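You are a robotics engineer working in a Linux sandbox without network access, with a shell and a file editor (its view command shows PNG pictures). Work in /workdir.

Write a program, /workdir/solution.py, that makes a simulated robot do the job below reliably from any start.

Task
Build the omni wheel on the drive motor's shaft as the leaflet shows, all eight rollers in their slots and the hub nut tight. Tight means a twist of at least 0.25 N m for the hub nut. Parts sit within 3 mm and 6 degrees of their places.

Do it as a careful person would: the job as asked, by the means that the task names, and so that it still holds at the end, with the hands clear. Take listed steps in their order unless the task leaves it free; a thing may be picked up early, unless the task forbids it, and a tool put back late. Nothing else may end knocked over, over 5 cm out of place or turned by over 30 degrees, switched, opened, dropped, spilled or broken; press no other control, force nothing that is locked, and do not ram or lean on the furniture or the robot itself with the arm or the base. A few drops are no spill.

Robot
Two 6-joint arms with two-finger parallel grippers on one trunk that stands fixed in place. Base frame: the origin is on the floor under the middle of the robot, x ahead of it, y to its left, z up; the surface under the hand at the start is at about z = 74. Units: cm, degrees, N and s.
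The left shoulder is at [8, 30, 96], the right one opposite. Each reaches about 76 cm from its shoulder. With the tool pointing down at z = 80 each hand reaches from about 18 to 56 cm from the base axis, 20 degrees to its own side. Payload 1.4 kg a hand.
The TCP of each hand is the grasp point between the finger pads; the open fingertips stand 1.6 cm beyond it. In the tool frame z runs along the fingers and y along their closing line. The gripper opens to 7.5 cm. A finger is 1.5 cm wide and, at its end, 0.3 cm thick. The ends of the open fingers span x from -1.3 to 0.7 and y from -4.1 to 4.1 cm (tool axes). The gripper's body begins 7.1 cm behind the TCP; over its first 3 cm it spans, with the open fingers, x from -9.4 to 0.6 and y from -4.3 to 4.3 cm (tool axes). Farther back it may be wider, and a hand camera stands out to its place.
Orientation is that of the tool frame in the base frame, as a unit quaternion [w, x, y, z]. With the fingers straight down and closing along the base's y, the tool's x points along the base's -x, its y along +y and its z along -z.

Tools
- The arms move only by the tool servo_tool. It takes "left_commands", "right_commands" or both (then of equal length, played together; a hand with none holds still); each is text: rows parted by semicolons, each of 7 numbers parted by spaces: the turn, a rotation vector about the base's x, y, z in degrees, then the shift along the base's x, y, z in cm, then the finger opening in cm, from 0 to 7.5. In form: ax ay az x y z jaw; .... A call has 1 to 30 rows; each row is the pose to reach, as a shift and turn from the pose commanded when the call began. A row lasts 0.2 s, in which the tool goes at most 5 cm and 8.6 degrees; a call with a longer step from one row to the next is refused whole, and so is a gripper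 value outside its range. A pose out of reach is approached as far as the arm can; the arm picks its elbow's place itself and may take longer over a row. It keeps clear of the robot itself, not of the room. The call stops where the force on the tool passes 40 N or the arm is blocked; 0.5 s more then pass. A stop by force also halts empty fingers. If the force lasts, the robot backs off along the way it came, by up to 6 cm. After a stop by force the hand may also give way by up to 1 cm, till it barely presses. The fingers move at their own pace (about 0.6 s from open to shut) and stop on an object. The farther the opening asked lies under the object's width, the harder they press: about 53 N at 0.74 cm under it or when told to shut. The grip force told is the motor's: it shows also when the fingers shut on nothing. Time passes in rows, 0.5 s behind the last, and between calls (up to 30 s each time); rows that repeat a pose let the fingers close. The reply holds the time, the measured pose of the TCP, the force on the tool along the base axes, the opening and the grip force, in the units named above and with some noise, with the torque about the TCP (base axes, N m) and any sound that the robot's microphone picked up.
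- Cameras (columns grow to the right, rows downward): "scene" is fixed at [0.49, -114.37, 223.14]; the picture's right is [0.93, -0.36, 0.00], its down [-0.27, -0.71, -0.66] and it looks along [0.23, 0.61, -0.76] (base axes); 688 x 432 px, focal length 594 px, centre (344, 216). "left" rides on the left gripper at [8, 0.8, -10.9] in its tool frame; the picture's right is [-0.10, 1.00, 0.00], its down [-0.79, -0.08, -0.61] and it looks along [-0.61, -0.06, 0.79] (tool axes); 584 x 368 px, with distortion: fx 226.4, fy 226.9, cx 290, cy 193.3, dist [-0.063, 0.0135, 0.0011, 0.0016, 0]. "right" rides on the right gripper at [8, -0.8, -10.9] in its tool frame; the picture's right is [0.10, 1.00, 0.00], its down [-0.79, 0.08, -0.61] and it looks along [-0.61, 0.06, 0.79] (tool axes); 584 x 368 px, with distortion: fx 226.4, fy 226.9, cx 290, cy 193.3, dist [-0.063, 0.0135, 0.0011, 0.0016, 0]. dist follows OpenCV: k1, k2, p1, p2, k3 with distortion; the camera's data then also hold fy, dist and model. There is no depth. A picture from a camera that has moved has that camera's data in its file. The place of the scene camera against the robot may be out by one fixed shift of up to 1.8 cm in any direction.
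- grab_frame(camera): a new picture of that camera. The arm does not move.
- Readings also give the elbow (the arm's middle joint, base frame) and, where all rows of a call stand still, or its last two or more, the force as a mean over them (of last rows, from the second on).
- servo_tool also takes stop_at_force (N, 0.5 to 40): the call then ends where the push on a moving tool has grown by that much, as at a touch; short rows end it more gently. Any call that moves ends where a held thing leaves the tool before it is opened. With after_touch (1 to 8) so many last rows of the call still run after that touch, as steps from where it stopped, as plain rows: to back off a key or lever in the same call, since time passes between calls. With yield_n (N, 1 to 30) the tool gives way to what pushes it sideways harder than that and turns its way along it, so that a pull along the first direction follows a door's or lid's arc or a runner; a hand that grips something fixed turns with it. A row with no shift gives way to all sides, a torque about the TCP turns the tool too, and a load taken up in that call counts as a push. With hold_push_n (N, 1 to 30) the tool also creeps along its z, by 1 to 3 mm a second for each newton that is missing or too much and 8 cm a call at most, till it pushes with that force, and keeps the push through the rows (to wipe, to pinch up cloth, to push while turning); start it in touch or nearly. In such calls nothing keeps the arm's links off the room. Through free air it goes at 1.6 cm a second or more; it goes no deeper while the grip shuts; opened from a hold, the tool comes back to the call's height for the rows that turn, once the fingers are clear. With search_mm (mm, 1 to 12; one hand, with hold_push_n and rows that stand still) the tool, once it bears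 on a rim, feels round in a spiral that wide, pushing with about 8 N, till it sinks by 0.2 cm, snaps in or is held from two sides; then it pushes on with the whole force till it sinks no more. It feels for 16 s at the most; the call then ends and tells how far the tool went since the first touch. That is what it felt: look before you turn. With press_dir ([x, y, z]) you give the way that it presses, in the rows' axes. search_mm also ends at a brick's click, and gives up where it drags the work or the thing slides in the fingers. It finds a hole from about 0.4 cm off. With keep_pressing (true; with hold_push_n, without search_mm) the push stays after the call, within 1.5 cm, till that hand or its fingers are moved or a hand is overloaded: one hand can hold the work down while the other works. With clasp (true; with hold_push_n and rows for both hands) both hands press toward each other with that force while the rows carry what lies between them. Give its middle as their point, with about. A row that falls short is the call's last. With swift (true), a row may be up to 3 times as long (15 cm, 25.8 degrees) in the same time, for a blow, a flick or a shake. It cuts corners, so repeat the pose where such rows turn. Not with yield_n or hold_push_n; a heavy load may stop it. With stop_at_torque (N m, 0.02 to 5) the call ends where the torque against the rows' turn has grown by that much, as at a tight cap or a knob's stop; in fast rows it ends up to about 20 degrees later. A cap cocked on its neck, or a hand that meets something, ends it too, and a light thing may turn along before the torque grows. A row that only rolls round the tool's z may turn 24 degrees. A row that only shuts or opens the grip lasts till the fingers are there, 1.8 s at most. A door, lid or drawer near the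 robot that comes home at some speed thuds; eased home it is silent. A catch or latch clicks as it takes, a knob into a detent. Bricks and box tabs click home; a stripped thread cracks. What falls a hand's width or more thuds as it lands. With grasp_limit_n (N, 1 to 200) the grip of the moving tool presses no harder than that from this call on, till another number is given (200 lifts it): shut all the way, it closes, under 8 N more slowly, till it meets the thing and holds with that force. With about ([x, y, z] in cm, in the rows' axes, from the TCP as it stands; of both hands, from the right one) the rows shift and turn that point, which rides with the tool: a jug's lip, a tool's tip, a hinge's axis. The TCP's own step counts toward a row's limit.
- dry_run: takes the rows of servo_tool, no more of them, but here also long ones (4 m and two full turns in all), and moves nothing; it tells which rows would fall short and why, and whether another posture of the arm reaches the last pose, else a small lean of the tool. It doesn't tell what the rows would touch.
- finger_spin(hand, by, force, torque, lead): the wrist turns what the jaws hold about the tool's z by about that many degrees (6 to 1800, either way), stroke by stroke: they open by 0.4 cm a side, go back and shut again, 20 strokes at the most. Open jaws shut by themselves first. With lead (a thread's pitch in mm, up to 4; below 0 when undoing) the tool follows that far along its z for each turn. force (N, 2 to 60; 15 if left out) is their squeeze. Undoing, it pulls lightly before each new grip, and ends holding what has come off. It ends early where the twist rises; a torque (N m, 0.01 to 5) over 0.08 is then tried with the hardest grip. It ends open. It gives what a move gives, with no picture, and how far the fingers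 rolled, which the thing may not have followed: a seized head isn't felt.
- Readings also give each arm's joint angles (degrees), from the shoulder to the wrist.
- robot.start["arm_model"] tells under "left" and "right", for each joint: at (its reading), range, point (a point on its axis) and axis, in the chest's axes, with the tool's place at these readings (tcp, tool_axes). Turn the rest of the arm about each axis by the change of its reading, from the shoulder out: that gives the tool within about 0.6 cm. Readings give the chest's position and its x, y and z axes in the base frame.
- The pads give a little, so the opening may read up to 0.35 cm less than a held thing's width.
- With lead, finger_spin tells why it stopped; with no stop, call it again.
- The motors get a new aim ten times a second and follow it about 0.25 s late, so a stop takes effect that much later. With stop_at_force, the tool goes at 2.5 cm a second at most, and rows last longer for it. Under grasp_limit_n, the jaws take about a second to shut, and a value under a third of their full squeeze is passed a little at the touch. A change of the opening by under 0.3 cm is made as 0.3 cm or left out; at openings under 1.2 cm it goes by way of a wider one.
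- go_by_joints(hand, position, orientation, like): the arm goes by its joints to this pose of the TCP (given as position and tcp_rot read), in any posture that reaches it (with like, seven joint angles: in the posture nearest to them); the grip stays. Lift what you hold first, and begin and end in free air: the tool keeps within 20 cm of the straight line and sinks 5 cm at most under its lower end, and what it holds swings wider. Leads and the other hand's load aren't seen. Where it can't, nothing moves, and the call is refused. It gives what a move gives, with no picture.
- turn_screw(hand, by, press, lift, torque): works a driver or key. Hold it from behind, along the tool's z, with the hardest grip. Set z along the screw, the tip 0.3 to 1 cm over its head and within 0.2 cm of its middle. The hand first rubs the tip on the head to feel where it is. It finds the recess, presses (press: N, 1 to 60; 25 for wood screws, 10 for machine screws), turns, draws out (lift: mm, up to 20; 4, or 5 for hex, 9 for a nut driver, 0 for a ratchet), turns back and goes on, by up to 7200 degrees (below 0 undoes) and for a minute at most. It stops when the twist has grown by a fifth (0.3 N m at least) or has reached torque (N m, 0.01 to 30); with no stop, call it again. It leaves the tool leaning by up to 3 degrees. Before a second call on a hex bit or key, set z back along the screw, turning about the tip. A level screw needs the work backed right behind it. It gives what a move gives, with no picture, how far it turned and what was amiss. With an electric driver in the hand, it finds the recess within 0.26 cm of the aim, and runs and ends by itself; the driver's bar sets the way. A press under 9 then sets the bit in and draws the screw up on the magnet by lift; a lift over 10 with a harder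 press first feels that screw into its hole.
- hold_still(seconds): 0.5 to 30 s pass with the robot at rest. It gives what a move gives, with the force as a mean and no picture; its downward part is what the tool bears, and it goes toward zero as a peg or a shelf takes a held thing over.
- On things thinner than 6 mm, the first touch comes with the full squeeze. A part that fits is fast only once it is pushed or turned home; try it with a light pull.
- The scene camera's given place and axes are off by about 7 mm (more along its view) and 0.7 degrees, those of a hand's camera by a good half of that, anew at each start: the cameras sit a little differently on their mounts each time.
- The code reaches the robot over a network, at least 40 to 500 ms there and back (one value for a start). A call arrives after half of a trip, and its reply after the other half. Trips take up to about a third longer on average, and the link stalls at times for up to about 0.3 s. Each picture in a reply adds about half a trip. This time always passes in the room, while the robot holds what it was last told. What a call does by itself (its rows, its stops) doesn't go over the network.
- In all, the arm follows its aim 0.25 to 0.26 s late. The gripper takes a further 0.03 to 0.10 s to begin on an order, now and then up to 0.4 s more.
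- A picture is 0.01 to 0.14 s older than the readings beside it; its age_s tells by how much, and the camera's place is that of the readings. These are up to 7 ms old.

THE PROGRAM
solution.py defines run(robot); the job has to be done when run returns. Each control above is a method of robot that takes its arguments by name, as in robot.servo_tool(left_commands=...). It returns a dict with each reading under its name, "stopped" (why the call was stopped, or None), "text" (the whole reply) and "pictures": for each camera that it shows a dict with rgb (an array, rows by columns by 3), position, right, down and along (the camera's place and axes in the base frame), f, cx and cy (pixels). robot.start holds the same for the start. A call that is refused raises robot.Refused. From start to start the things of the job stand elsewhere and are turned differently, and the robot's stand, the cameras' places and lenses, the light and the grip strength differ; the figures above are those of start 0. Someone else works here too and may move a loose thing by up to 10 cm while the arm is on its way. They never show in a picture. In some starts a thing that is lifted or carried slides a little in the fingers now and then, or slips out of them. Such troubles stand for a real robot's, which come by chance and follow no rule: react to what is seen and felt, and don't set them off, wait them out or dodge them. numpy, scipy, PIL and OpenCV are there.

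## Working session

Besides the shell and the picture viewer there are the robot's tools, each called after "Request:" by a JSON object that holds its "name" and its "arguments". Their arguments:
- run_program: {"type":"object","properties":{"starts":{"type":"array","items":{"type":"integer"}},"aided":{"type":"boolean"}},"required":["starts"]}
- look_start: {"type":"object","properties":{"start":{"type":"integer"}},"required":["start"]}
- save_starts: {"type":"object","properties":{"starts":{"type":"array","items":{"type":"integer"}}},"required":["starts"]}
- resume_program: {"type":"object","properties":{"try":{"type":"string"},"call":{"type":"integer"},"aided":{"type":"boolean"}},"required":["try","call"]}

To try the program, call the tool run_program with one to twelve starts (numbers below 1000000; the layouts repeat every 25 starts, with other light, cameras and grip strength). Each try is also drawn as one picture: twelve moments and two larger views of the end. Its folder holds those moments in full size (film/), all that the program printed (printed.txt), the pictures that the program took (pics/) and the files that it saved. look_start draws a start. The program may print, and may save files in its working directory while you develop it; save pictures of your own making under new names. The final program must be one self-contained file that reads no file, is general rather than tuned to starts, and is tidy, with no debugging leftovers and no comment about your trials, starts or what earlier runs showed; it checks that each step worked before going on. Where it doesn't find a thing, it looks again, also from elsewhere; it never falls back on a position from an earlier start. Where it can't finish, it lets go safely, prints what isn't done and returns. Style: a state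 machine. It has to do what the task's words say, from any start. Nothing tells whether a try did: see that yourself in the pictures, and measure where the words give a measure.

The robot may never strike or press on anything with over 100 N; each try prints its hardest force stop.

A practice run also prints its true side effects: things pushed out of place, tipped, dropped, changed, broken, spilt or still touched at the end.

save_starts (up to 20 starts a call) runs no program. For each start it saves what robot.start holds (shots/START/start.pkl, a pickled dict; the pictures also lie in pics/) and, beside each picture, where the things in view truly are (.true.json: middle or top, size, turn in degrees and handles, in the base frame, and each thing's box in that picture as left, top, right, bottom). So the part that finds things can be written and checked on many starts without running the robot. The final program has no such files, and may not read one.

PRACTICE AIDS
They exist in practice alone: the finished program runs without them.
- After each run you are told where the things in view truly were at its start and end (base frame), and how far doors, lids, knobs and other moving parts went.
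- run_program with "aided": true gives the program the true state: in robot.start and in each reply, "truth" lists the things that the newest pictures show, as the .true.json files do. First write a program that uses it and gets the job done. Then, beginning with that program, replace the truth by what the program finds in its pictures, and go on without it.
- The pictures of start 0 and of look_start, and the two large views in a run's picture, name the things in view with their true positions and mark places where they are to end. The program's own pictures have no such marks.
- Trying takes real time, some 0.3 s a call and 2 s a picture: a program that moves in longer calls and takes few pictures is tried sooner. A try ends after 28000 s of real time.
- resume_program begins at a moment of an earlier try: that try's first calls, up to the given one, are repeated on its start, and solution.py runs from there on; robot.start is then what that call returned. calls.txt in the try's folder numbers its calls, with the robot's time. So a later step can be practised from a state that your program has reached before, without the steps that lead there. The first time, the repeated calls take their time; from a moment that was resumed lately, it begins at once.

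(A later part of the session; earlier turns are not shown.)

```bash
cd /workdir; cat src/a_head.py src/b_shapes.py src/c_view.py
```

```text
"""Builds the omni wheel on the motor shaft: slotted half, eight rollers, cover, hub nut.

Everything is found with the hand cameras by fitting the parts' outlines to the pictures.
A survey calibrates both arms; every grasp and insertion is then corrected from a close look.
Units are cm, degrees and newtons; poses are 4x4 matrices, often stacked in arrays.
"""
from collections import Counter
from dataclasses import dataclass, replace
from functools import cached_property
from itertools import islice, product

import cv2
import numpy as np
from scipy.ndimage import gaussian_filter1d
from scipy.optimize import least_squares, linear_sum_assignment
from scipy.spatial import ConvexHull
from scipy.spatial.transform import Rotation

TABLE = 74.0
BENCH = np.array([[21.0, -54.0], [73.0, 64.0]])   # the part of the table top that is searched


class Setback(Exception):
    """A step did not work; the state machine looks at things afresh and goes on."""


# ---------------------------------------------------------------- rigid geometry

def rot(axis, degrees):
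    """Turn about axis 0, 1 or 2."""
    a = np.radians(degrees)
    T = np.tile(np.eye(4), np.shape(a) + (1, 1))
    i, j = (axis + 1) % 3, (axis + 2) % 3
    T[..., i, i] = T[..., j, j] = np.cos(a)
    T[..., j, i] = np.sin(a)
    T[..., i, j] = -np.sin(a)
    return T


def shift(x, y=0.0, z=0.0):
    v = np.stack(np.broadcast_arrays(x, y, z), -1)
    T = np.tile(np.eye(4), v.shape[:-1] + (1, 1))
    T[..., :3, 3] = v
    return T


def frame(R, p):
    T = shift(*p)
    T[:3, :3] = R
    return T


def inv(T):
    return np.linalg.inv(T)


def carry(T, points):
    """The points (n x 3) of a frame, as seen from outside it."""
    return np.asarray(points, float) @ np.swapaxes(T[..., :3, :3], -1, -2) + (
        T[..., None, :3, 3] if np.ndim(points) > 1 else T[..., :3, 3])


def norm(v):
    return np.linalg.norm(v, axis=-1)


def unit(v):
    return v / np.maximum(norm(v), 1e-9)[..., None]


def gap(A, B):
    """Turn vector and shift that take pose B to pose A."""
    R = A[..., :3, :3] @ np.swapaxes(B[..., :3, :3], -1, -2)
    turn = Rotation.from_matrix(R.reshape(-1, 3, 3)).as_rotvec(degrees=True)
    return np.concatenate([turn.reshape(R.shape[:-1]), A[..., :3, 3] - B[..., :3, 3]], -1)


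def nudge(T, step):
    """The inverse of gap: pose T turned about its own origin and shifted."""
    R = Rotation.from_rotvec(np.array(step[:3], float), degrees=True).as_matrix()
    return frame(R @ T[:3, :3], T[:3, 3] + step[3:6])


def heading(T):
    return np.degrees(np.arctan2(T[..., 1, 0], T[..., 0, 0]))


def tilt(T):
    return np.degrees(np.arccos(np.clip(T[..., 2, 2], -1, 1)))


def level(T, height):
    """Pose T set upright at the given height."""
    return shift(T[0, 3], T[1, 3], height) @ rot(2, heading(T))


def unrolled(T):
    """Pose T turned about its x till its y is level."""
    return T @ rot(0, np.degrees(np.arctan2(-T[2, 1], T[2, 2])))


def wrap(angle, period=360.0):
    return (angle + period / 2) % period - period / 2


UP = np.array([0, 0, 1.0])
DOWN = rot(1, 180.0)      # the tool pointing down
OVER = rot(0, 180.0)      # a part upside down


# ---------------------------------------------------------------- shapes of the things

WOOD, BLUE, YELLOW, RED, GREY, DARK, STEEL = range(7)
COLOURS = np.array([[150, 112, 68], [25, 55, 115], [150, 120, 14], [130, 20, 17],
                    [105, 105, 107], [40, 40, 40], [125, 125, 125]], float)


class Shape:
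    """A union of convex solids, each with a colour, and sample points along its edges."""

    def __init__(self, name, solids, period=360.0):
        self.name, self.period = name, period      # it looks the same after a turn by the period
        self.corners = [np.asarray(corners, float) for corners, _ in solids]
        self.colours = np.array([colour for _, colour in solids])
        self.middles = np.array([c.mean(0) for c in self.corners])
        self.radii = np.array([norm(c - m).max() for c, m in zip(self.corners, self.middles)])
        self.low, self.high = np.vstack(self.corners).min(0), np.vstack(self.corners).max(0)
        self.radius = norm(np.vstack(self.corners)).max()
        self.planes, samples = [], []
        for corners in self.corners:
            hull = ConvexHull(corners)
            faces = hull.equations
            self.planes.append(faces[np.unique(faces.round(4) + 0.0, axis=0, return_index=True)[1]])
            for i, j in product(range(len(faces)), range(3)):
                other = hull.neighbors[i, j]
                if other > i and faces[i, :3] @ faces[other, :3] < 0.99995:
                    a, b = corners[np.delete(hull.simplices[i], j)]
                    length = norm(b - a)
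                    count = max(1, round(length / 0.2))
                    samples += [(*a + (b - a) * (k + 0.5) / count, *(b - a) / length, *faces[i, :3],
                                 *faces[other, :3], length / count) for k in range(count)]
        self.edges = self.real_edges(np.array(samples))

    def real_edges(self, edges):
        """Drops the samples on seams between the solids."""
        point, along, first, second = (edges[:, None, k:k + 3] for k in (0, 3, 6, 9))
        angle = (np.arange(16)[:, None] + 0.37) * np.pi / 8
        ring = point + 0.012 * (np.cos(angle) * first + np.sin(angle) * np.cross(along, first))
        filled = (self.distance(ring.reshape(-1, 3), 0.01) < 1e-4).reshape(-1, 16).sum(1)
        smooth = (first * second).sum((1, 2)) > 0.9
        return edges[np.where(smooth, filled <= 8, (filled <= 7) | ((filled >= 10) & (filled <= 14)))]

    def distance(self, points, reach):
        """A lower bound of the points' signed distance from the shape, good up to reach."""
        result = np.ones(len(points)) * reach
        near = np.flatnonzero(np.maximum(self.low - points, points - self.high).max(1) < reach)
        for planes, middle, radius in zip(self.planes, self.middles, self.radii):
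            i = near[norm(points[near] - middle) < radius + np.maximum(result[near], 0)]
            result[i] = np.minimum(result[i], (points[i] @ planes[:, :3].T + planes[:, 3]).max(1))
        return result

    def cast(self, origin, rays):
        """Depth, colour and surface normal where rays from the origin first meet the shape."""
        depth, colour, normal = np.full(len(rays), np.inf), np.full(len(rays), WOOD), np.zeros_like(rays)
        offset = self.middles - origin
        near = (offset ** 2).sum(1) - (rays @ offset.T) ** 2 < self.radii ** 2
        for k in np.flatnonzero(near.any(0)):
            i, planes = np.flatnonzero(near[:, k]), self.planes[k]
            slope = rays[i] @ planes[:, :3].T + 1e-12
            reach = -(planes[:, :3] @ origin + planes[:, 3]) / slope
            entries = np.where(slope < 0, reach, -np.inf)
            enter, leave = entries.max(1), np.where(slope > 0, reach, np.inf).min(1)
            hit = (enter > 0) & (enter < leave) & (enter < depth[i])
            i = i[hit]
            depth[i], colour[i], normal[i] = enter[hit], self.colours[k], planes[entries[hit].argmax(1), :3]
        return depth, colour, normal


def prism(outline, bottom, top):
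    return np.array([[x, y, z] for z in (bottom, top) for x, y in outline], float)


def box(x0, x1, y0, y1, bottom, top):
    return prism([(x0, y0), (x1, y0), (x1, y1), (x0, y1)], bottom, top)


def lathe(*profile, sides=32):
    angles = np.arange(sides) * 2 * np.pi / sides
    return np.array([[r * np.cos(a), r * np.sin(a), z] for r, z in profile for a in angles])


def around(solids, count, colour):
    return [(carry(rot(2, 360 * k / count), solid), colour) for k in range(count) for solid in solids]


def wheel_solids(colour, hole, hub, spoke, heads):
    """A hub with a square hole and eight spokes; heads lists the steps of their ends: from, to, height."""
    arc = [(2.61 * np.cos(a), 2.61 * np.sin(a)) for a in np.linspace(-np.pi / 4, np.pi / 4, 11)]
    slope = np.tan(np.pi / 8)
    arms = [carry(rot(2, 22.5), box(2.5, 5.6, -0.3, 0.3, 0, spoke))]
    arms += [prism([(a, 1.7), (b, 1.7), (b, b * slope), (a, a * slope)], 0, height) * [1, side, 1]
             for a, b, height in heads for side in (1, -1)]
    return around([prism([(hole, -hole), *arc, (hole, hole)], 0, hub)], 4, colour) + around(arms, 8, colour)


def cradle_solids():
    notches = [-9] + [y + d for y in CRADLE_SEATS[:, 1, 3] for d in (-0.32, 0.32)] + [9]
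    wall = [box(1.7, 2.49, -9, 9, 0.6, 1.92)]
    wall += [box(1.7, 2.49, a, b, 1.92, 2.32) for a, b in zip(notches[::2], notches[1::2])]
    return [(box(-3.01, 3.01, -9, 9, 0, 0.6), GREY)] + around(wall, 2, GREY)


def roller_solids():
    """The barrel is a hair under size, as dark things look in a picture."""
    barrel = lathe(*[(1.285 - 0.17 * f * f, 1.535 * f) for f in np.linspace(-1, 1, 7)], sides=24)
    solids = [(barrel, DARK), (lathe((0.65, -1.66), (0.65, 1.66), sides=16), STEEL),
              (lathe((0.25, -2.15), (0.25, 2.15), sides=16), STEEL)]
    return [(corners[:, [2, 0, 1]], colour) for corners, colour in solids]


def nut_solids():
    angles = np.radians(7.5 * np.arange(-2, 3))
    lobe, hole = np.c_[np.cos(angles), np.sin(angles)], [(0.41, 0.11), (0.41, -0.11)]
    rim = [prism([*hole, *lobe * (np.c_[[2.22, 2.31, 2.4, 2.31, 2.22]] - bevel)], 0.55, NUT_HEIGHT - 0.1 + bevel)
           for bevel in (0, 0.1)]
    return around([np.vstack(rim), prism([*hole, *lobe[::2] * 1.65], 0, 0.55)], 12, RED)


def finger_solids(side):
    sections = [[(x, side * y, z) for x in (back, front) for y in (0.024, 0.024 + thickness)]
                for z, back, front, thickness in FINGER_SECTIONS]
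    return [(np.array(a + b), DARK) for a, b in zip(sections, sections[1:])]


COLLAR, SQUARE_TOP, STUD_TOP = 7.8, 10.38, 12.68      # heights on the motor
HUB, BOSS_TOP, COVER_HEIGHT, NUT_HEIGHT = 1.17, 2.8, 1.76, 1.75
FINGER_SECTIONS = np.array([(1.6, -0.67, 0.636, 0.277), (-0.8, -2.37, 0.566, 0.712), (-5.3, -5.14, 0.765, 2.37)])
CRADLE_SEATS = shift(0, (np.arange(4) - 1.5) * 4.6, 2.13)
SLOTS = rot(2, 45.0 * np.arange(8)) @ shift(6.0, 0, 0.85) @ rot(2, 90.0)     # a roller's axis is its x

MOTOR = Shape('motor', [
    (box(-4.93, 4.93, -4.93, 4.93, 0, 0.8), GREY), (lathe((2.44, 0.8), (2.44, 4.58)), DARK),
    (lathe((2.7, 4.58), (2.7, 6.6)), STEEL), (lathe((1.77, 6.6), (1.77, COLLAR)), STEEL),
    (np.vstack([box(-0.7, 0.7, -0.7, 0.7, COLLAR, SQUARE_TOP - 0.15),
                box(-0.56, 0.56, -0.56, 0.56, COLLAR, SQUARE_TOP)]), STEEL),
    (lathe((0.4, SQUARE_TOP), (0.4, STUD_TOP - 0.12), (0.29, STUD_TOP), sides=20), STEEL)], 90)
HALF = Shape('slotted half', [
    *wheel_solids(BLUE, 0.715, HUB, 1.12, [(4.59, 5.72, 1.12), (5.72, 6.29, 0.6), (6.29, 6.65, 1.12)]),
    *around([prism([(0.715, -0.715), (1.3, -1.3), (1.3, 1.3), (0.715, 0.715)], HUB, BOSS_TOP)], 4, BLUE)], 90)
COVER = Shape('cover', wheel_solids(YELLOW, 1.32, COVER_HEIGHT, 0.78, [(4.59, 6.65, 0.78)]), 90)
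NUT = Shape('hub nut', nut_solids(), 30)
ROLLER = Shape('roller', roller_solids(), 180)
CRADLE = Shape('cradle', cradle_solids(), 180)
FINGERS = [Shape('finger', finger_solids(side)) for side in (1, -1)]
PALM = box(-9.4, 1.8, -7.2, 7.2, -11.0, -5.0)


class Thing:
    """A shape at a pose."""

    def __init__(self, shape, pose):
        self.shape, self.pose = shape, pose
        self.grip = None        # its pose in the tool's frame while it is held
        self.cradle = None      # the cradle that a roller lies in

    @property
    def place(self):
        return self.pose[:3, 3]

    @property
    def table_height(self):
        """The height of its origin when it lies level on the table."""
        return TABLE - self.shape.low[2]

    @property
    def overturned(self):
        return self.pose[2, 2] < 0

    def moved(self, motion):
        return Thing(self.shape, motion @ self.pose)


def cast(things, origin, rays):
    """Depth, colour and surface normal of what the rays meet first."""
    depth, colour, normal = np.full(len(rays), np.inf), np.full(len(rays), WOOD), np.zeros_like(rays)
    for thing in things:
        R = thing.pose[:3, :3]
        d, c, n = thing.shape.cast((origin - thing.place) @ R, rays @ R)
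        first = d < depth
        depth[first], colour[first], normal[first] = d[first], c[first], n[first] @ R.T
    return depth, colour, normal


# ---------------------------------------------------------------- pictures

def contrast_table():
    """For each pair of colours, the mix of channels that steps up by one from the second to the first."""
    table = np.zeros((len(COLOURS), len(COLOURS), 3))
    for (i, inner), (o, outer) in product(enumerate(COLOURS), repeat=2):
        kept, dropped = (outer, inner) if i == DARK else (inner, outer)
        mix = kept - unit(dropped) * (kept @ unit(dropped))     # blind to shadows on the dropped colour
        if norm(mix) < 10:
            mix = np.ones(3) * ((i == DARK) != (o == DARK))
        if mix.any():
            table[i, o] = mix / (mix @ (inner - outer)) * (inner + outer).sum() / 2
    return table


CONTRAST = contrast_table()


class View:
    """A hand camera's picture with its lens and its pose."""

    def __init__(self, picture, gain=1.0):
        self.rgb = (picture['rgb'] * gain).astype(np.float32)
        self.size = np.array(self.rgb.shape[1::-1])
        self.focal = np.array([picture['f'], picture.get('fy', picture['f'])])
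        self.centre = np.array([picture['cx'], picture['cy']])
        self.dist = np.array(picture.get('dist', np.zeros(5)), float)
        axes = np.array([picture['right'], picture['down'], picture['along']]).T
        self.pose = frame(Rotation.from_matrix(axes).as_matrix(), picture['position'])
        self.hidden = np.zeros(self.rgb.shape[:2], bool)      # covered by the hand and what it holds

    @property
    def eye(self):
        return self.pose[:3, 3]

    def project(self, points):
        X = (points - self.eye) @ self.pose[:3, :3]
        xy = X[..., :2] / np.maximum(X[..., 2:], 0.3)
        x, y = np.moveaxis(xy / np.maximum(norm(xy)[..., None] / 2.5, 1), -1, 0)
        k1, k2, p1, p2 = self.dist[:4]
        r2 = x * x + y * y
        g = 1 + k1 * r2 + k2 * r2 * r2
        return np.stack([x * g + 2 * p1 * x * y + p2 * (r2 + 2 * x * x),
                         y * g + p1 * (r2 + 2 * y * y) + 2 * p2 * x * y], -1) * self.focal + self.centre

    def rays(self, pixels):
        K = np.array([[self.focal[0], 0, self.centre[0]], [0, self.focal[1], self.centre[1]], [0, 0, 1]])
        xy = cv2.undistortPoints(np.array(pixels, float).reshape(-1, 1, 2), K, self.dist).reshape(-1, 2)
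        return unit(np.c_[xy, np.ones(len(xy))]) @ self.pose[:3, :3].T

    def ground(self, pixels, height):
        """Where the pixels' rays meet a level plane."""
        rays = self.rays(pixels)
        return self.eye + rays * ((height - self.eye[2]) / np.minimum(rays[:, 2], -1e-3))[:, None]

    def open_at(self, pixels, hidden=None):
        """Which pixels lie in the picture and are not covered."""
        u, v = np.moveaxis(np.clip(pixels.round(), 0, self.size - 1).astype(int), -1, 0)
        inside = ((pixels > 2) & (pixels < self.size - 3)).all(-1)
        return inside & ~(self.hidden if hidden is None else hidden)[v, u]

    def outline(self, things, solids=()):
        mask = np.zeros(self.rgb.shape[:2], np.uint8)
        for corners in [carry(t.pose, c) for t in things for c in t.shape.corners] + list(solids):
            hull = cv2.convexHull((self.project(corners) * 8).round().astype(np.int32))
            cv2.fillConvexPoly(mask, hull, 1, shift=3)
        return mask

    @cached_property
    def hues(self):
        """Each pixel's nearest colour regardless of brightness; all colourless ones count as grey."""
        rgb = cv2.GaussianBlur(self.rgb, (0, 0), 0.7) + 0.5
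        known = COLOURS[:DARK] / COLOURS[:DARK].sum(1, keepdims=True)
        hues = ((known ** 2).sum(1) - 2 * (rgb / rgb.sum(2, keepdims=True)) @ known.T).argmin(2)
        return np.where((hues == WOOD) & (rgb.mean(2) < 28), GREY, hues)

    def blobs(self, colour, least, most, known):
        """Table points of the patches of a colour, other than on known things, with an area (cm2) in the range."""
        alike = (GREY, DARK, STEEL) if colour == GREY else (colour,)
        taken = self.outline([], [carry(t.pose, corners) for t in known
                                  for corners, c in zip(t.shape.corners, t.shape.colours) if c in alike])
        mask = (self.hues == min(colour, GREY)) & ~self.hidden & (cv2.dilate(taken, np.ones((5, 5))) == 0)
        if colour == DARK:
            mask &= cv2.GaussianBlur(self.rgb.mean(2), (0, 0), 0.7) < 62
        mask = cv2.morphologyEx(mask.astype(np.uint8), cv2.MORPH_OPEN if colour == DARK else cv2.MORPH_CLOSE,
                                np.ones((3, 3)))
        count, labels, stats, _ = cv2.connectedComponentsWithStats(mask)
        for k in 1 + np.flatnonzero(stats[1:count, cv2.CC_STAT_AREA] > 30):
            pixels = np.argwhere(labels == k)[:, ::-1]
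            middle = pixels.mean(0)
            a, b, c = self.ground(middle + [[0, 0], [1, 0], [0, 1]], TABLE + 1)
            area = len(pixels) * norm(np.cross(b - a, c - a))
            if least < area < most and (a[:2] > BENCH[0]).all() and (a[:2] < BENCH[1]).all():
                yield a

    def match(self, shape, pose, turns, reach):
        """Slides the shape's outline over the table; gives the best score (up to 1) and its pose."""
        colour = min(shape.colours[0], GREY)
        pad = reach + 1
        layers = [np.pad(np.where(self.hidden, 0.5, self.hues == c).astype(np.float32), pad, constant_values=0.5)
                  for c in (colour, WOOD)]
        best = (-1.0, pose)
        for T in pose @ rot(2, np.asarray(turns, float)):
            body = self.outline([Thing(shape, T)])
            grown = cv2.dilate(body, np.ones((11, 11)))
            ring = grown - cv2.dilate(body, np.ones((5, 5)))
            if body.sum() < 20 or ring.sum() < 20:
                continue
            u, v, w, h = cv2.boundingRect(grown)
            window = np.s_[v + pad - reach:v + h + pad + reach, u + pad - reach:u + w + pad + reach]
            scores = sum(cv2.matchTemplate(layer[window], (mask[v:v + h, u:u + w] / mask.sum()).astype(np.float32),
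                                           cv2.TM_CCORR) for layer, mask in zip(layers, (body, ring))) - 1
            _, score, _, offset = cv2.minMaxLoc(scores)
            if score > best[0]:
                middle = np.array([u + w / 2, v + h / 2])
                start, end = self.ground([middle, middle + offset - reach], T[2, 3] + 0.5)
                best = (score, shift(*(end - start)) @ T)
        return best


class Fit:
    """Moves a rigid group of things till their edges lie on those of a picture.

    The first thing starts at the prior pose and is held to it by the covariance sigma of turn and shift.
    seen is how much edge should show, quality the share of it that was found.
    """

    def __init__(self, view, group, others, prior, sigma, ranges=(12, 8, 5, 3, 2, 2), hidden=None):
        self.view, self.group, self.others, self.shape = view, group, others, group[0].shape
        self.hidden = view.hidden if hidden is None else hidden
        self.pose, self.bias = prior, 0.0       # the bias is how far all edges seem pushed outward
        self.quality = self.evidence = self.seen = 0.0
        self.information = np.zeros((6, 6))
        stiffness = np.diag([0.0] * 6 + [6.0])
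        stiffness[:6, :6] = inv(sigma)
        for k, reach in enumerate(ranges):
            if k in (0, len(ranges) - 2) and not self.sample_edges():
                return
            target, strength = self.measure(reach)
            for _ in range(3):
                miss, J = self.linearise(target)
                weight = self.share * np.minimum(strength / 0.2, 1) / ((0.35 * reach) ** 2 + (1.4 * miss) ** 2)
                H = J.T @ (J * weight[:, None])
                pull = J.T @ (weight * miss) + stiffness @ np.r_[gap(self.pose, prior), self.bias]
                step = -np.linalg.solve(H + stiffness, pull)
                self.pose, self.bias = nudge(self.pose, step), self.bias + step[6]
        self.information = H[:6, :6] - np.outer(H[6, :6], H[6, :6]) / (H[6, 6] + stiffness[6, 6])
        found = self.share * (strength > 0) * (np.abs(miss) < 1.0)
        self.seen = self.share[self.signed].sum()
        self.quality = found[self.signed].sum() / max(self.seen, 4.0)
        self.evidence = (found * np.minimum(strength / 0.1, 1) - 0.4 * self.share).sum()

    @property
    def motion(self):
        return self.pose @ inv(self.group[0].pose)

    def adopt(self, things):
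        """Moves the things as the fit has moved its group."""
        motion = self.motion
        for thing in things:
            thing.pose = motion @ thing.pose

    def sample_edges(self):
        """Lists the edge points that should show, with their outward normals and colours."""
        view = self.view
        group = [thing.moved(self.motion) for thing in self.group]
        edges = np.vstack([np.c_[carry(t.pose, t.shape.edges[:, :3]),
                                 (t.shape.edges[:, 3:12].reshape(-1, 3) @ t.pose[:3, :3].T).reshape(-1, 9),
                                 t.shape.edges[:, 12]] for t in group])
        sight = edges[:, :3] - view.eye
        first, second = (edges[:, 6:9] * sight).sum(1) < 0, (edges[:, 9:12] * sight).sum(1) < 0
        smooth = (edges[:, 6:9] * edges[:, 9:12]).sum(1) > 0.9
        keep = np.where(smooth, first != second, first | second)
        keep &= view.open_at(view.project(edges[:, :3]), self.hidden)
        if keep.sum() < 8:
            return False
        edges, sight = edges[keep], sight[keep]
        pixels = view.project(edges[:, :3])
        along = view.project(edges[:, :3] + edges[:, 3:6] * edges[:, 12:]) - pixels
        normal = unit(along[:, ::-1] * [1, -1])
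        rays = view.rays(pixels + np.array([-1.6, -0.25, 0.25, 1.6])[:, None, None] * normal)
        depth, colour, facing = cast(group + self.others, view.eye, rays)
        depth, colour, facing = np.minimum(depth, 1e3).reshape(4, -1), colour.reshape(4, -1), facing.reshape(4, -1, 3)
        flip = depth[2] < depth[1]
        inner, outer = np.where(flip, colour[[2, 1]], colour[[1, 2]])
        shows = (inner != outer) | ((facing[1] * facing[2]).sum(1) < 0.8) | (np.abs(depth[1] - depth[2]) > 0.8)
        keep = (shows & (colour[0] == colour[1]) & (colour[2] == colour[3]) & (inner != WOOD)
                & (np.abs(depth[1:3].min(0) - norm(sight)) < 0.6))
        self.points = carry(inv(self.pose), edges[keep, :3])
        self.normal = np.where(flip[:, None], -normal, normal)[keep]
        self.mix = CONTRAST[inner[keep], outer[keep]]
        self.signed = self.mix.any(1)
        self.share = np.minimum(norm(along[keep]) / 4, 1)
        return keep.sum() >= 8

    def measure(self, reach):
        """Seeks each edge along its normal; gives the pixels found and their strength, zero for none."""
        pixels = self.view.project(carry(self.pose, self.points))
        offsets = np.arange(-reach - 2, reach + 2.01, 0.5)
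        track = pixels[:, None] + offsets[:, None] * self.normal[:, None]
        across = self.normal[:, None, ::-1] * [1, -1]
        rgb = sum(cv2.remap(self.view.rgb, (track + k * across).astype(np.float32), None, cv2.INTER_LINEAR)
                  for k in (-1, 0, 1)) / 3
        light = rgb.sum(2) + 15
        contrast = (rgb * self.mix[:, None]).sum(2) / light.mean(1, keepdims=True)
        signal = np.where(self.signed[:, None], contrast, np.log(light))
        slope = -2 * gaussian_filter1d(signal, 1.2, axis=1, order=1)
        slope = np.where(self.signed[:, None], slope, np.abs(slope) * (reach <= 2))
        peak = (slope > 0.04) & (slope >= np.roll(slope, 1, 1)) & (slope >= np.roll(slope, -1, 1))
        score = slope * np.exp(-0.5 * (offsets / reach) ** 2) * peak * self.view.open_at(track, self.hidden)
        best = score[:, 4:-4].argmax(1) + 4
        a, b, c = (slope[np.arange(len(best)), best + k] for k in (-1, 0, 1))
        good = score[np.arange(len(best)), best] > 0
        offset = offsets[best] + good * 0.25 * (a - c) / np.minimum(a - 2 * b + c, -1e-6)
        return pixels + offset[:, None] * self.normal, b * good

    def linearise(self, target):
        points = carry(self.pose, self.points)
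        arm = points - self.pose[:3, 3]
        moves = [np.cross(np.radians(e), arm) for e in np.eye(3)] + list(np.eye(3))
        pixels = self.view.project(points)
        J = [((self.view.project(points + 0.01 * move) - pixels) * self.normal).sum(1) / 0.01 for move in moves]
        miss = ((pixels - target) * self.normal).sum(1) + self.bias * self.signed
        return miss, np.stack(J + [1.0 * self.signed], 1)


def best_fit(view, group, others, priors, sigma, enough, **options):
    """The best of the fits from several poses; one whose quality is enough ends the search."""
    fits = []
    for prior in priors:
        fits.append(Fit(view, group, others, prior, sigma, **options))
        if fits[-1].quality > enough:
            return fits[-1]
    return max(fits, key=lambda fit: fit.evidence)


def spread(turn, move, pose=np.eye(4)):
    """Covariance from the spreads of turn and shift along the axes of a pose."""
    A = np.kron(np.eye(2), pose[:3, :3])
    return A @ np.diag(np.r_[np.ones(3) * turn, np.ones(3) * move] ** 2) @ A.T
```

```bash
cd /workdir; cat src/d_arm.py src/e_bench.py
```

```text
# ---------------------------------------------------------------- arms

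class Arm:
    """One arm: its kinematics, the error of its readings, and moves that allow for friction."""

    UPPER, FORE, WRIST = 26.4, np.hypot(24.5, 6.0), 7.4
    BEND = np.degrees(np.arctan2(6.0, 24.5))
    WRIST_TO_TCP = shift(4.4, 0, 16.63)
    LOW = np.array([-100.0, -40.0, 27.0, -86.0, -80.0, -115.0])
    HIGH = np.array([100.0, 100.0, 160.0, 86.0, 80.0, 115.0])
    BACKLASH = np.array([0.17, 0, 0, 0.12, 0.12, 0.12])       # how far a link trails its motor
    FRICTION = np.array([0.45, 1.25, 0.52, 0.72, 0.72, 0.72])   # how far a link trails its aim
    STIFFNESS = np.radians([80.0, 80.0, 80.0, 10.0, 10.0, 10.0])   # N m for each degree
    LEVER = np.array([0.9, 0.9, 0.6, 0.4, 0.3, 0.15])         # cm at the tool for each degree

    def __init__(self, robot, name):
        self.robot, self.name = robot, name
        self.side = 1 if name == 'left' else -1
        self.base = np.array([6.0, 30.0 * self.side, 96.0])
        self.error = np.zeros(12)             # offsets of the joints, the base and the tool
        self.sag, self.friction = np.array([0, -0.2, 0, 0, 0, 0]), self.FRICTION
        self.held, self.held_width = None, 0.0
        self.gain = np.ones(3)
        self.q = self.aim = self.backward(self.read_pose(robot.start))
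        self.jaw = 7.5
        self.take_readings(robot.start)
        self.given_mount = inv(self.read_pose(robot.start)) @ View(robot.start['pictures'][name]).pose
        self.mount = self.given_mount

    def forward(self, q):
        a = np.moveaxis(q, -1, 0)
        return (shift(*self.base) @ rot(2, a[0]) @ shift(2.0) @ rot(1, a[1]) @ shift(0, 0, self.UPPER)
                @ rot(1, a[2] - self.BEND) @ shift(0, 0, self.FORE) @ rot(1, a[3] + self.BEND)
                @ shift(0, 0, self.WRIST) @ DOWN @ rot(0, a[4]) @ rot(2, a[5]) @ DOWN @ self.WRIST_TO_TCP)

    def backward(self, T):
        """Joint angles for a pose; a pose out of reach gives an elbow beyond its limit."""
        T = T @ inv(self.WRIST_TO_TCP)
        x, y, z = np.moveaxis(T[..., :3, 3] - self.base, -1, 0)
        azimuth = np.arctan2(y, x)
        M = rot(2, -np.degrees(azimuth)) @ T @ DOWN
        pitch = np.arctan2(M[..., 0, 2], M[..., 2, 2])
        r, z = np.hypot(x, y) - 2 + self.WRIST * np.sin(pitch), z + self.WRIST * np.cos(pitch)
        c = (r * r + z * z - self.UPPER ** 2 - self.FORE ** 2) / (2 * self.UPPER * self.FORE)
        e = np.arccos(np.clip(c, -1, 1))
        shoulder = np.arctan2(r, z) - np.arctan2(self.FORE * np.sin(e), self.UPPER + self.FORE * np.cos(e))
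        elbow = e + np.radians(self.BEND)
        return np.degrees(np.stack([azimuth, shoulder, elbow, np.pi + pitch - shoulder - elbow,
                                    np.arcsin(np.clip(-M[..., 1, 2], -1, 1)),
                                    np.arctan2(M[..., 1, 0], M[..., 1, 1])], -1))

    def true_pose(self, q, error=None):
        e = self.error if error is None else error
        return shift(*e[6:9]) @ self.forward(q + e[:6]) @ shift(*e[9:])

    def joints(self, T):
        """The readings at which the tool truly has pose T."""
        e = self.error
        return self.backward(shift(*-e[6:9]) @ T @ shift(*-e[9:])) - e[:6]

    def room(self, q):
        """Degrees left to the nearest joint limit."""
        return np.minimum(q - self.LOW, self.HIGH - q).min(-1)

    @property
    def pose(self):
        return self.true_pose(self.q)

    def read_pose(self, reply):
        w, x, y, z = reply[self.name + '_tcp_rot']
        return frame(Rotation.from_quat([x, y, z, w]).as_matrix(), reply[self.name + '_position'])

    def take_readings(self, reply):
        self.motors = self.backward(self.read_pose(reply))
        self.q = np.clip(self.q, self.motors - self.BACKLASH, self.motors + self.BACKLASH)
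        self.width, self.twist = reply[self.name + '_width'], reply[self.name + '_torque'][2]
        if self.held:
            self.held.pose = self.pose @ self.held.grip

    @property
    def slipped(self):
        return self.held is not None and self.width < self.held_width - 0.8

    def play(self, aims, rest=0, **options):
        """Sends joint aims as rows, then rests on the last; tells whether all of them ran."""
        aims = [row for a, b in zip([self.aim, *aims], aims) for row in self.between(a, b, 4.5)] + [aims[-1]] * rest
        for first in range(0, len(aims), 30):
            batch = np.array(aims[first:first + 30])
            rows = gap(self.forward(batch), self.forward(self.aim))
            text = ';'.join(' '.join('%.3f' % v for v in (*row, self.jaw)) for row in rows)
            reply = self.robot.servo_tool(**{self.name + '_commands': text}, **options)
            self.take_readings(reply)
            self.aim = self.motors if reply['stopped'] else batch[-1]
            if self.slipped:
                raise Setback('the %s slipped out of the fingers' % self.held.shape.name)
            if reply['stopped']:
                return False
        return True

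    def between(self, start, end, stride):
        """Joint aims from start to end, no more than stride cm apart."""
        poses = self.forward(np.linspace(start, end, 9))
        steps = gap(poses[1:], poses[:-1])
        count = 8 * max(norm(steps[:, 3:]).max() / stride, norm(steps[:, :3]).max() / min(2.5 * stride, 7.5))
        return list(np.linspace(start, end, int(count) + 2)[1:])

    def lead(self, start, end):
        """How far the aims must lead the joints to bring them from start to rest at end."""
        return self.sag + self.friction * np.clip((end - start) * self.LEVER / 0.02, -1, 1)

    def ramp(self, start, end, lead, stride):
        """Aims that first build up the lead, so that all joints set off together, and then take them to the end."""
        return [start + lead] + self.between(start + lead, end + lead, stride)

    def sweep(self, waypoints, rest=3):
        """Runs through the waypoints without feedback."""
        legs = [leg for leg in zip([self.q] + waypoints, waypoints) if np.ptp(leg, axis=0).max() > 0.05]
        aims = [aim for leg in legs for aim in self.ramp(*leg, self.lead(*leg), 3.5)] or [self.aim]
        if not self.play(aims, rest):
            raise Setback('the %s arm was stopped on its way' % self.name)
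        for start, end in legs:
            self.q = np.where(np.abs(end - start) > 0.8, self.motors - np.sign(end - start) * self.BACKLASH, self.q)

    def glide(self, T):
        """Goes straight to a nearby pose in free air, learning how far the joints stay off their aims."""
        goal = self.joints(T)
        if self.room(goal) < -1:
            raise Setback('the %s arm cannot reach there' % self.name)
        way = np.sign(goal - self.q) * (np.abs(goal - self.q) > 0.25)
        lead = np.where(way != 0, self.sag + way * self.friction, self.aim - self.q)
        if not self.play(self.ramp(self.q, np.where(way != 0, goal, self.q), lead, 0.8), 3):
            raise Setback('the %s arm was stopped on its way' % self.name)
        short = np.clip(goal - self.q, -0.5, 0.5)
        self.sag = np.clip(self.sag + 0.15 * short * (way != 0), -1, 1)
        self.friction = np.clip(self.friction + 0.15 * short * way, 0.4 * self.FRICTION, 2 * self.FRICTION)

    def jacobian(self, point):
        """Shift of a point of the tool for one degree of each joint."""
        return 100 * (carry(self.true_pose(self.q + 0.01 * np.eye(6)), point) - carry(self.pose, point))

    def give(self, point, force):
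        """How far the aims must lead the joints to bear on a point of the tool with a force."""
        return np.degrees(self.jacobian(point)) @ force / 100 / self.STIFFNESS

    def trim(self, point, goal, tolerance, slack):
        """Creeps with the finest joints till a point of the tool is at the goal, its height within slack."""
        fine = [0, 2, 3]
        for _ in range(6):
            miss = goal - carry(self.pose, point)
            miss[2] -= np.clip(miss[2], -slack, slack)
            if norm(miss) < tolerance:
                return
            J, want = self.jacobian(point)[fine], np.zeros(6)
            want[fine] = np.linalg.solve(J @ J.T + 0.002 * np.eye(3), J @ miss)
            way, size = np.sign(want), np.minimum(np.abs(want), 1.0)
            stuck = self.friction - way * (self.aim - self.q - self.sag)
            if (stuck[fine] < -0.8).any():
                return      # something is in the way
            self.play([self.aim + way * np.minimum(3 * size, 0.8 * np.maximum(stuck, 0) + 0.7 * size)], 2)

    def swung_up(self, T, rise):
        """The pose from which the shoulder alone lowers the tool to pose T."""
        swing = np.degrees(rise / (norm(T[:2, 3] - self.base[:2]) - 2))
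        return self.true_pose(self.joints(T) - swing * np.eye(6)[1])

    def dip(self, point, height, force):
        """Lowers a point of the tool with the shoulder alone, so that friction cannot lead it aside."""
        aim = self.aim.copy()
        aim[1] = (self.q + self.sag + self.friction + self.give(point, -force * UP))[1]
        aim[1] += (height - carry(self.pose, point)[2]) / self.jacobian(point)[1, 2]
        self.play(self.between(self.aim, aim, 0.45), 2)

    def bear(self, point, steps, **options):
        """Goes through steps of a tool pose and a force, with which a point of the tool bears on what it meets."""
        aims, q = [], self.q
        for T, force in steps:
            goal, push = self.joints(T), self.give(point, force)
            lead = self.sag + push + self.friction * np.clip((goal - q) / 0.15 + push / 0.3, -1, 1)
            aims, q = aims + self.ramp(q, goal, lead, 0.3) + [goal + lead] * 2, goal
        self.play(aims, **options)

    def relax(self):
        """Takes all push off whatever the tool touches."""
        self.play(self.between(self.aim, self.q + self.sag, 0.6), 1)

    def shut(self, force=200):
        self.jaw = 0.0
        self.play([self.aim], 2, grasp_limit_n=force)

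    def hold(self, part, grip):
        self.held, self.held_width, part.grip, part.cradle = part, self.width, grip, None

    def let_go(self, opening):
        if self.held:
            self.held.grip, self.held = None, None
        self.relax()
        self.jaw = opening
        self.play([self.aim], 2)

    def snap(self):
        view = View(self.robot.grab_frame(camera=self.name)['pictures'][self.name], self.gain)
        view.arm, view.q, view.width = self, self.q, self.width
        return self.place_view(view)

    def place_view(self, view):
        """Gives a picture the camera's true pose and marks what the hand covers."""
        tool = self.true_pose(view.q)
        view.pose = tool @ self.mount
        view.fingers = [Thing(shape, tool @ shift(0, side * view.width / 2)) for shape, side in zip(FINGERS, (1, -1))]
        view.palm = view.outline([], [carry(tool, PALM)]) > 0
        view.hand = cv2.dilate(view.outline(view.fingers) | view.palm, np.ones((5, 5))) > 0
        view.hidden = cv2.dilate(view.outline([self.held] if self.held else []), np.ones((5, 5))) > 0
        view.hidden |= cv2.dilate(view.hand.astype(np.uint8), np.ones((3, 3))) > 0
        return view

    def calibrate_camera(self, views):
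        """Sets the white balance by the table top and the camera's place on the hand by its fingers."""
        pixels = np.mgrid[10:views[0].size[0] - 10:8, 10:views[0].size[1] - 10:8].reshape(2, -1).T
        wood = []
        for view in views:
            spot = view.ground(pixels, TABLE)[:, :2]
            u, v = pixels[view.open_at(pixels) & ((spot > BENCH[0] + 5) & (spot < BENCH[1] - 5)).all(1)].T
            wood.append(view.rgb[v, u])
        wood = np.vstack(wood)
        light = wood.sum(1, keepdims=True) + 1
        gain = COLOURS[WOOD] / np.median(wood / light, 0) / np.median(light)
        self.gain = self.gain * gain
        for view in views:
            view.rgb *= gain.astype(np.float32)
        for ranges in ((16, 10, 6, 3, 2.1), (4, 3, 2.1, 2.1)):
            shifts, weights = [], []
            for view in views:
                tool = self.true_pose(view.q)
                base = cv2.dilate(view.palm.astype(np.uint8), np.ones((21, 21))) > 0
                fit = Fit(view, view.fingers, [], view.fingers[0].pose, spread(0.1, 0.5), ranges, base)
                shifts.append(carry(inv(tool) @ fit.motion @ tool, [0, 0, 0.5]) - [0, 0, 0.5])
                weights.append(fit.quality)
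            good = np.array(weights) >= np.median(weights)
            self.mount = shift(*-np.median(np.array(shifts)[good], 0)) @ self.mount
            for view in views:
                self.place_view(view)


# ---------------------------------------------------------------- finding things

AREAS = {HALF: (25, 170), COVER: (25, 170), NUT: (9, 50), MOTOR: (60, 400), CRADLE: (60, 330), ROLLER: (2.5, 45)}
GOOD_FIT = 0.55
ROLLER_SEATS = ['roller %d' % (k + 1) for k in range(8)]
SEATS = {'half': (HALF, np.eye(4)), **{seat: (ROLLER, slot) for seat, slot in zip(ROLLER_SEATS, SLOTS)},
         'cover': (COVER, shift(0, 0, HUB)), 'nut': (NUT, shift(0, 0, HUB + COVER_HEIGHT))}     # in order of assembly


def new_group(shape, pose=np.eye(4)):
    """A thing, and if it is a cradle also the rollers in it."""
    group = [Thing(shape, pose)]
    for seat in CRADLE_SEATS if shape is CRADLE else ():
        group.append(Thing(ROLLER, pose @ seat))
        group[-1].cradle = group[0]
    return group


def sightings(view, group, known, sigma):
    """Fits of a group that stands on the table to the patches of its colour."""
    shape, found = group[0].shape, []
    period = {HALF: 45, COVER: 45, NUT: 1}.get(shape, shape.period)     # of its rough outline
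    for spot in view.blobs(shape.colours[0], *AREAS[shape], known):
        reach = (7 if shape is MOTOR else 3) * view.focal[0] / norm(spot - view.eye)
        turns = range(0, period, 9 if period < 90 else 15)
        score, pose = view.match(shape, shift(*spot[:2], TABLE), turns, int(np.clip(reach, 6, 70)))
        if score > 0.2:
            score, pose = view.match(shape, pose, [-5, -2, 0, 2, 5], 8)
        if score > 0.3:
            others = {HALF: [45.0], COVER: [45.0], NUT: [10.0, 20.0], CRADLE: [180.0] * (len(group) < 5)}
            poses = pose @ rot(2, np.array([0.0] + others.get(shape, [])))
            fit = best_fit(view, group, known, poses, sigma, 1, ranges=(8, 5, 3, 2))
            fit.score, fit.relative = score + fit.quality, inv(view.pose) @ fit.pose
            if fit.quality > GOOD_FIT and fit.score > 1.25:
                found.append(fit)
    return found


def stray_sightings(view, part, known):
    """Fits of a part that may have fallen onto something to the patches of its colour."""
    shape, found = part.shape, []
    for spot in view.blobs(shape.colours[0], AREAS[shape][0] / 2, AREAS[shape][1] * 2, known):
        places = []
        for rise in (0, 1.5, COLLAR, COLLAR + 2):
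            place = view.eye + (spot - view.eye) * (view.eye[2] - part.table_height - rise) / (view.eye[2] - spot[2])
            if rise == 0 or any(t.shape.distance(carry(inv(t.pose), [place - 2 * UP]), 3)[0] < 2.5 for t in known):
                places.append(place)
        turns = rot(2, np.arange(0, shape.period, min(shape.period / 6, 30.0)))
        poses = [shift(*place) @ turn for place in places for turn in turns]
        fit = best_fit(view, [part], known, poses, spread([8, 8, 20], 1.0), 1, ranges=(12, 8, 6, 4, 3, 2, 2))
        fit.score = fit.evidence
        if fit.quality > 0.65 and fit.seen > 10:
            found.append(fit)
    return found


def clusters(fits, shape, count):
    """Groups the sightings of a shape by place; gives the best groups, each with its best sighting first."""
    groups = []
    for fit in sorted((f for f in fits if f.shape is shape), key=lambda f: -f.score * min(f.seen, 150)):
        fit.pose = fit.view.pose @ fit.relative
        near = [g for g in groups if norm(g[0].pose[:2, 3] - fit.pose[:2, 3]) < min(9, 2 * shape.radius)]
        if near:
            near[0].append(fit)
        else:
            groups.append([fit])
    return sorted(groups, key=lambda g: -sum(f.score * min(f.seen, 150) for f in g))[:count]


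def calibrate(arms, groups):
    """Finds the arms' errors that make all sightings of each thing agree on one level pose; gives these poses."""
    fits = [f for group in groups for f in group]
    owner = np.array([k for k, group in enumerate(groups) for _ in group])
    readings = np.array([f.view.q for f in fits])
    in_tool = np.array([f.view.arm.mount @ f.relative for f in fits])
    period = np.array([45.0 if f.shape in (HALF, COVER) else f.shape.period for f in fits])
    weights = np.array([np.linalg.cholesky(inv(4 * inv(f.information + 0.01 * np.eye(6)) + spread(0.3, 0.07))).T
                        for f in fits])
    usual = np.tile([1.5, 2, 2, 3, 3, 3, 1.5, 1.5, 1.5, 0.08, 0.08, 0.25], 2)

    def misses(x):
        seen = in_tool.copy()
        for arm, error in zip(arms, x[:24].reshape(2, 12)):
            own = [f.view.arm is arm for f in fits]
            seen[own] = arm.true_pose(readings[own], error) @ in_tool[own]
        px, py, turn = x[24:].reshape(-1, 3)[owner].T
        miss = gap(seen, shift(px, py, TABLE) @ rot(2, heading(seen) - wrap(heading(seen) - turn, period)))
        miss = np.einsum('nij,nj->ni', weights, miss)
        return np.r_[(miss / (1 + (miss ** 2).sum(1, keepdims=True) / 12) ** 0.25).ravel(), x[:24] / usual]

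    places = [(*g[0].pose[:2, 3], heading(g[0].pose)) for g in groups]
    x = least_squares(misses, np.r_[arms[0].error, arms[1].error, np.ravel(places)], max_nfev=25).x
    for arm, error in zip(arms, x[:24].reshape(2, 12)):
        arm.error = error
    return [shift(px, py, TABLE) @ rot(2, turn) for px, py, turn in x[24:].reshape(-1, 3)]


class Bench:
    """What is known of the things. Each look corrects it for the arm that took the picture."""

    COUNTS = {MOTOR: 1, HALF: 1, COVER: 1, CRADLE: 2, NUT: 1}

    def __init__(self):
        self.motor, self.cradles, self.loose, self.mounted = None, [], [], {}
        self.missing = []       # groups of things, each at its last known place

    def things(self, *but):
        known = [self.motor, *self.cradles, *self.loose, *self.mounted.values()]
        return [t for t in known if t and t.grip is None and t not in but]

    def add(self, group):
        self.cradles += [t for t in group if t.shape is CRADLE]
        self.loose += [t for t in group if t.shape is not CRADLE]

    def lose(self, group):
        self.cradles = [t for t in self.cradles if t not in group]
        self.loose = [t for t in self.loose if t not in group]
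        self.mounted = {seat: t for seat, t in self.mounted.items() if t not in group}
        self.missing.append(group)

    def group(self, part):
        """The cradle and all in it if the part lies in one, else the part alone."""
        return [part.cradle, *(t for t in self.loose if t.cradle is part.cradle)] if part.cradle else [part]

    def seat_pose(self, seat):
        base = self.mounted['half'].pose if 'half' in self.mounted else self.motor.pose @ shift(0, 0, COLLAR)
        return base @ SEATS[seat][1]

    def offset(self, seat, pose):
        """Where a pose is from a seat, along the base axes."""
        return pose[:3, 3] - self.seat_pose(seat)[:3, 3]

    def next_seats(self):
        """The empty seats of the leaflet's next step."""
        empty = [seat for seat in SEATS if seat not in self.mounted]
        return [seat for seat in empty if SEATS[seat][0] is SEATS[empty[0]][0]]

    def free_spots(self, radius):
        """Places on the table, well away from all things, that both arms can reach."""
        spots = np.array(sorted(product(range(28, 53, 4), range(-32, 33, 4), [TABLE + 0.3]),
                                key=lambda spot: np.hypot(spot[0] - 36, spot[1])))
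        need = radius + 4
        free = norm(spots - self.motor.place) > need + HALF.radius
        for thing in self.things():
            free &= thing.shape.distance(carry(inv(thing.pose), spots), need) >= need
        return spots[free, :2]

    def map_out(self, arms, views, fits):
        """Calibrates the arms by the sightings and lists where the things are."""
        groups = [group for shape, count in self.COUNTS.items() for group in clusters(fits, shape, count)]
        if not groups or groups[0][0].shape is not MOTOR:
            raise Setback('the motor is not to be seen')
        found = [new_group(group[0].shape, pose) for group, pose in zip(groups, calibrate(arms, groups))]
        for view in views:
            view.arm.place_view(view)
        self.motor, self.cradles, self.loose, self.missing = found[0][0], [], [], []
        for group in found[1:]:
            self.add(group)
        for shape, count in self.COUNTS.items():
            for _ in range(count - sum(group[0].shape is shape for group in found)):
                self.lose(new_group(shape, self.motor.pose))

    def see_held(self, view):
        """Notes how the held part lies in the fingers, where it can slide and pivot."""
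        arm, part = view.arm, view.arm.held
        slides = product((0, -0.7, 0.7), (0, -0.7, 0.7), (0.0, -18.0, 18.0))
        poses = [arm.pose @ shift(x, 0, z + 1) @ rot(1, pivot) @ shift(0, 0, -1) @ part.grip for x, z, pivot in slides]
        sigma = spread([1, 4, 8 if part.shape is NUT else 1.5], [0.25, 0.05, 0.25], arm.pose)
        others, options = view.fingers + self.things(), dict(ranges=(10, 6, 4, 3, 2, 2), hidden=view.hand)
        fit = best_fit(view, [part], others, poses[:1], sigma, 1, **options)
        if fit.seen > 14 and fit.quality < 0.6:
            slid = best_fit(view, [part], others, poses[1:], sigma, 1, **options)
            fit = slid if slid.quality > 0.6 and slid.evidence > fit.evidence + 4 else fit
        if fit.seen > 14 and fit.quality > 0.45:
            part.pose, part.grip = fit.pose, inv(arm.pose) @ fit.pose
            arm.place_view(view)

    def see_wheel(self, view):
        """Corrects where the motor and all on it are; tells whether they were seen."""
        wheel = [part for seat, part in self.mounted.items() if seat != 'nut'] or [self.motor]
        prior = level(wheel[0].pose, TABLE + COLLAR * bool(self.mounted))
        poses = shift([0, 1, -1, 0, 0], [0, 0, 0, 1, -1]) @ prior
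        fit = best_fit(view, wheel, self.things(*wheel), poses, spread([0.5, 0.5, 2], [0.6, 0.6, 0.25]), GOOD_FIT)
        if fit.quality > 0.45:
            fit.adopt([self.motor, *self.mounted.values()])
        return fit.quality > 0.45

    def see_loose(self, view, group):
        """Corrects where a loose part or a cradle lies; tells whether it was seen."""
        first = group[0]
        if abs(first.place[2] - first.table_height) < 0.7 and tilt(first.pose) < 4:
            prior, sigma = level(first.pose, first.table_height), spread([0.5, 0.5, 6], [0.6, 0.6, 0.2])
        else:
            prior, sigma = first.pose, spread(5, 0.4)
        poses = shift([0, 1, -1, 0, 0], [0, 0, 0, 1, -1]) @ prior @ rot(2, np.array([0.0, 10, -10, 10, -10]))
        fit = best_fit(view, group, self.things(*group), poses, sigma, 0.7)
        if fit.quality > GOOD_FIT:
            fit.adopt(group)
        return fit.quality > GOOD_FIT

    def see_side(self, view, part):
        """Tells by a found part's inner edges which side of it is up."""
        shape = part.shape
        rim = shape.middles[norm(shape.middles[:, :2]).argmax(), 2]
        poses = [part.pose, part.pose @ shift(0, 0, 2 * rim) @ OVER][::-1 if part.overturned else 1]
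        turns = rot(2, np.array([0, shape.period / 2]))
        up, over = (best_fit(view, [part], self.things(part), pose @ turns, spread(3, 0.5), 1) for pose in poses)
        (over if over.evidence > 0.9 * up.evidence else up).adopt([part])

    def see_mounted(self, view, seat):
        """The fit of a mounted part by itself."""
        part = self.mounted[seat]
        turn, move = ([0.5, 4, 4], [0.08, 0.3, 0.3]) if part.shape is ROLLER else ([1, 1, 6], [0.1, 0.1, 0.3])
        poses = part.pose @ shift(0, 0, [0, 0.5]) @ rot(2, np.array([0, 15.0 * (part.shape is NUT)]))
        sigma = spread(turn, move, part.pose)
        return best_fit(view, [part], self.things(part), poses, sigma, 0.8, ranges=(8, 5, 3, 2, 2))

    def spot(self, view, group):
        """Fits that may be the missing group, the likeliest first."""
        fits = [] if group[0].shape is ROLLER else sightings(view, group, self.things(), spread([1, 1, 5], [1, 1, 0.3]))
        if not fits and group[0].shape is not CRADLE:
            fits = stray_sightings(view, group[0], self.things())
        return sorted(fits, key=lambda fit: -fit.score)
```

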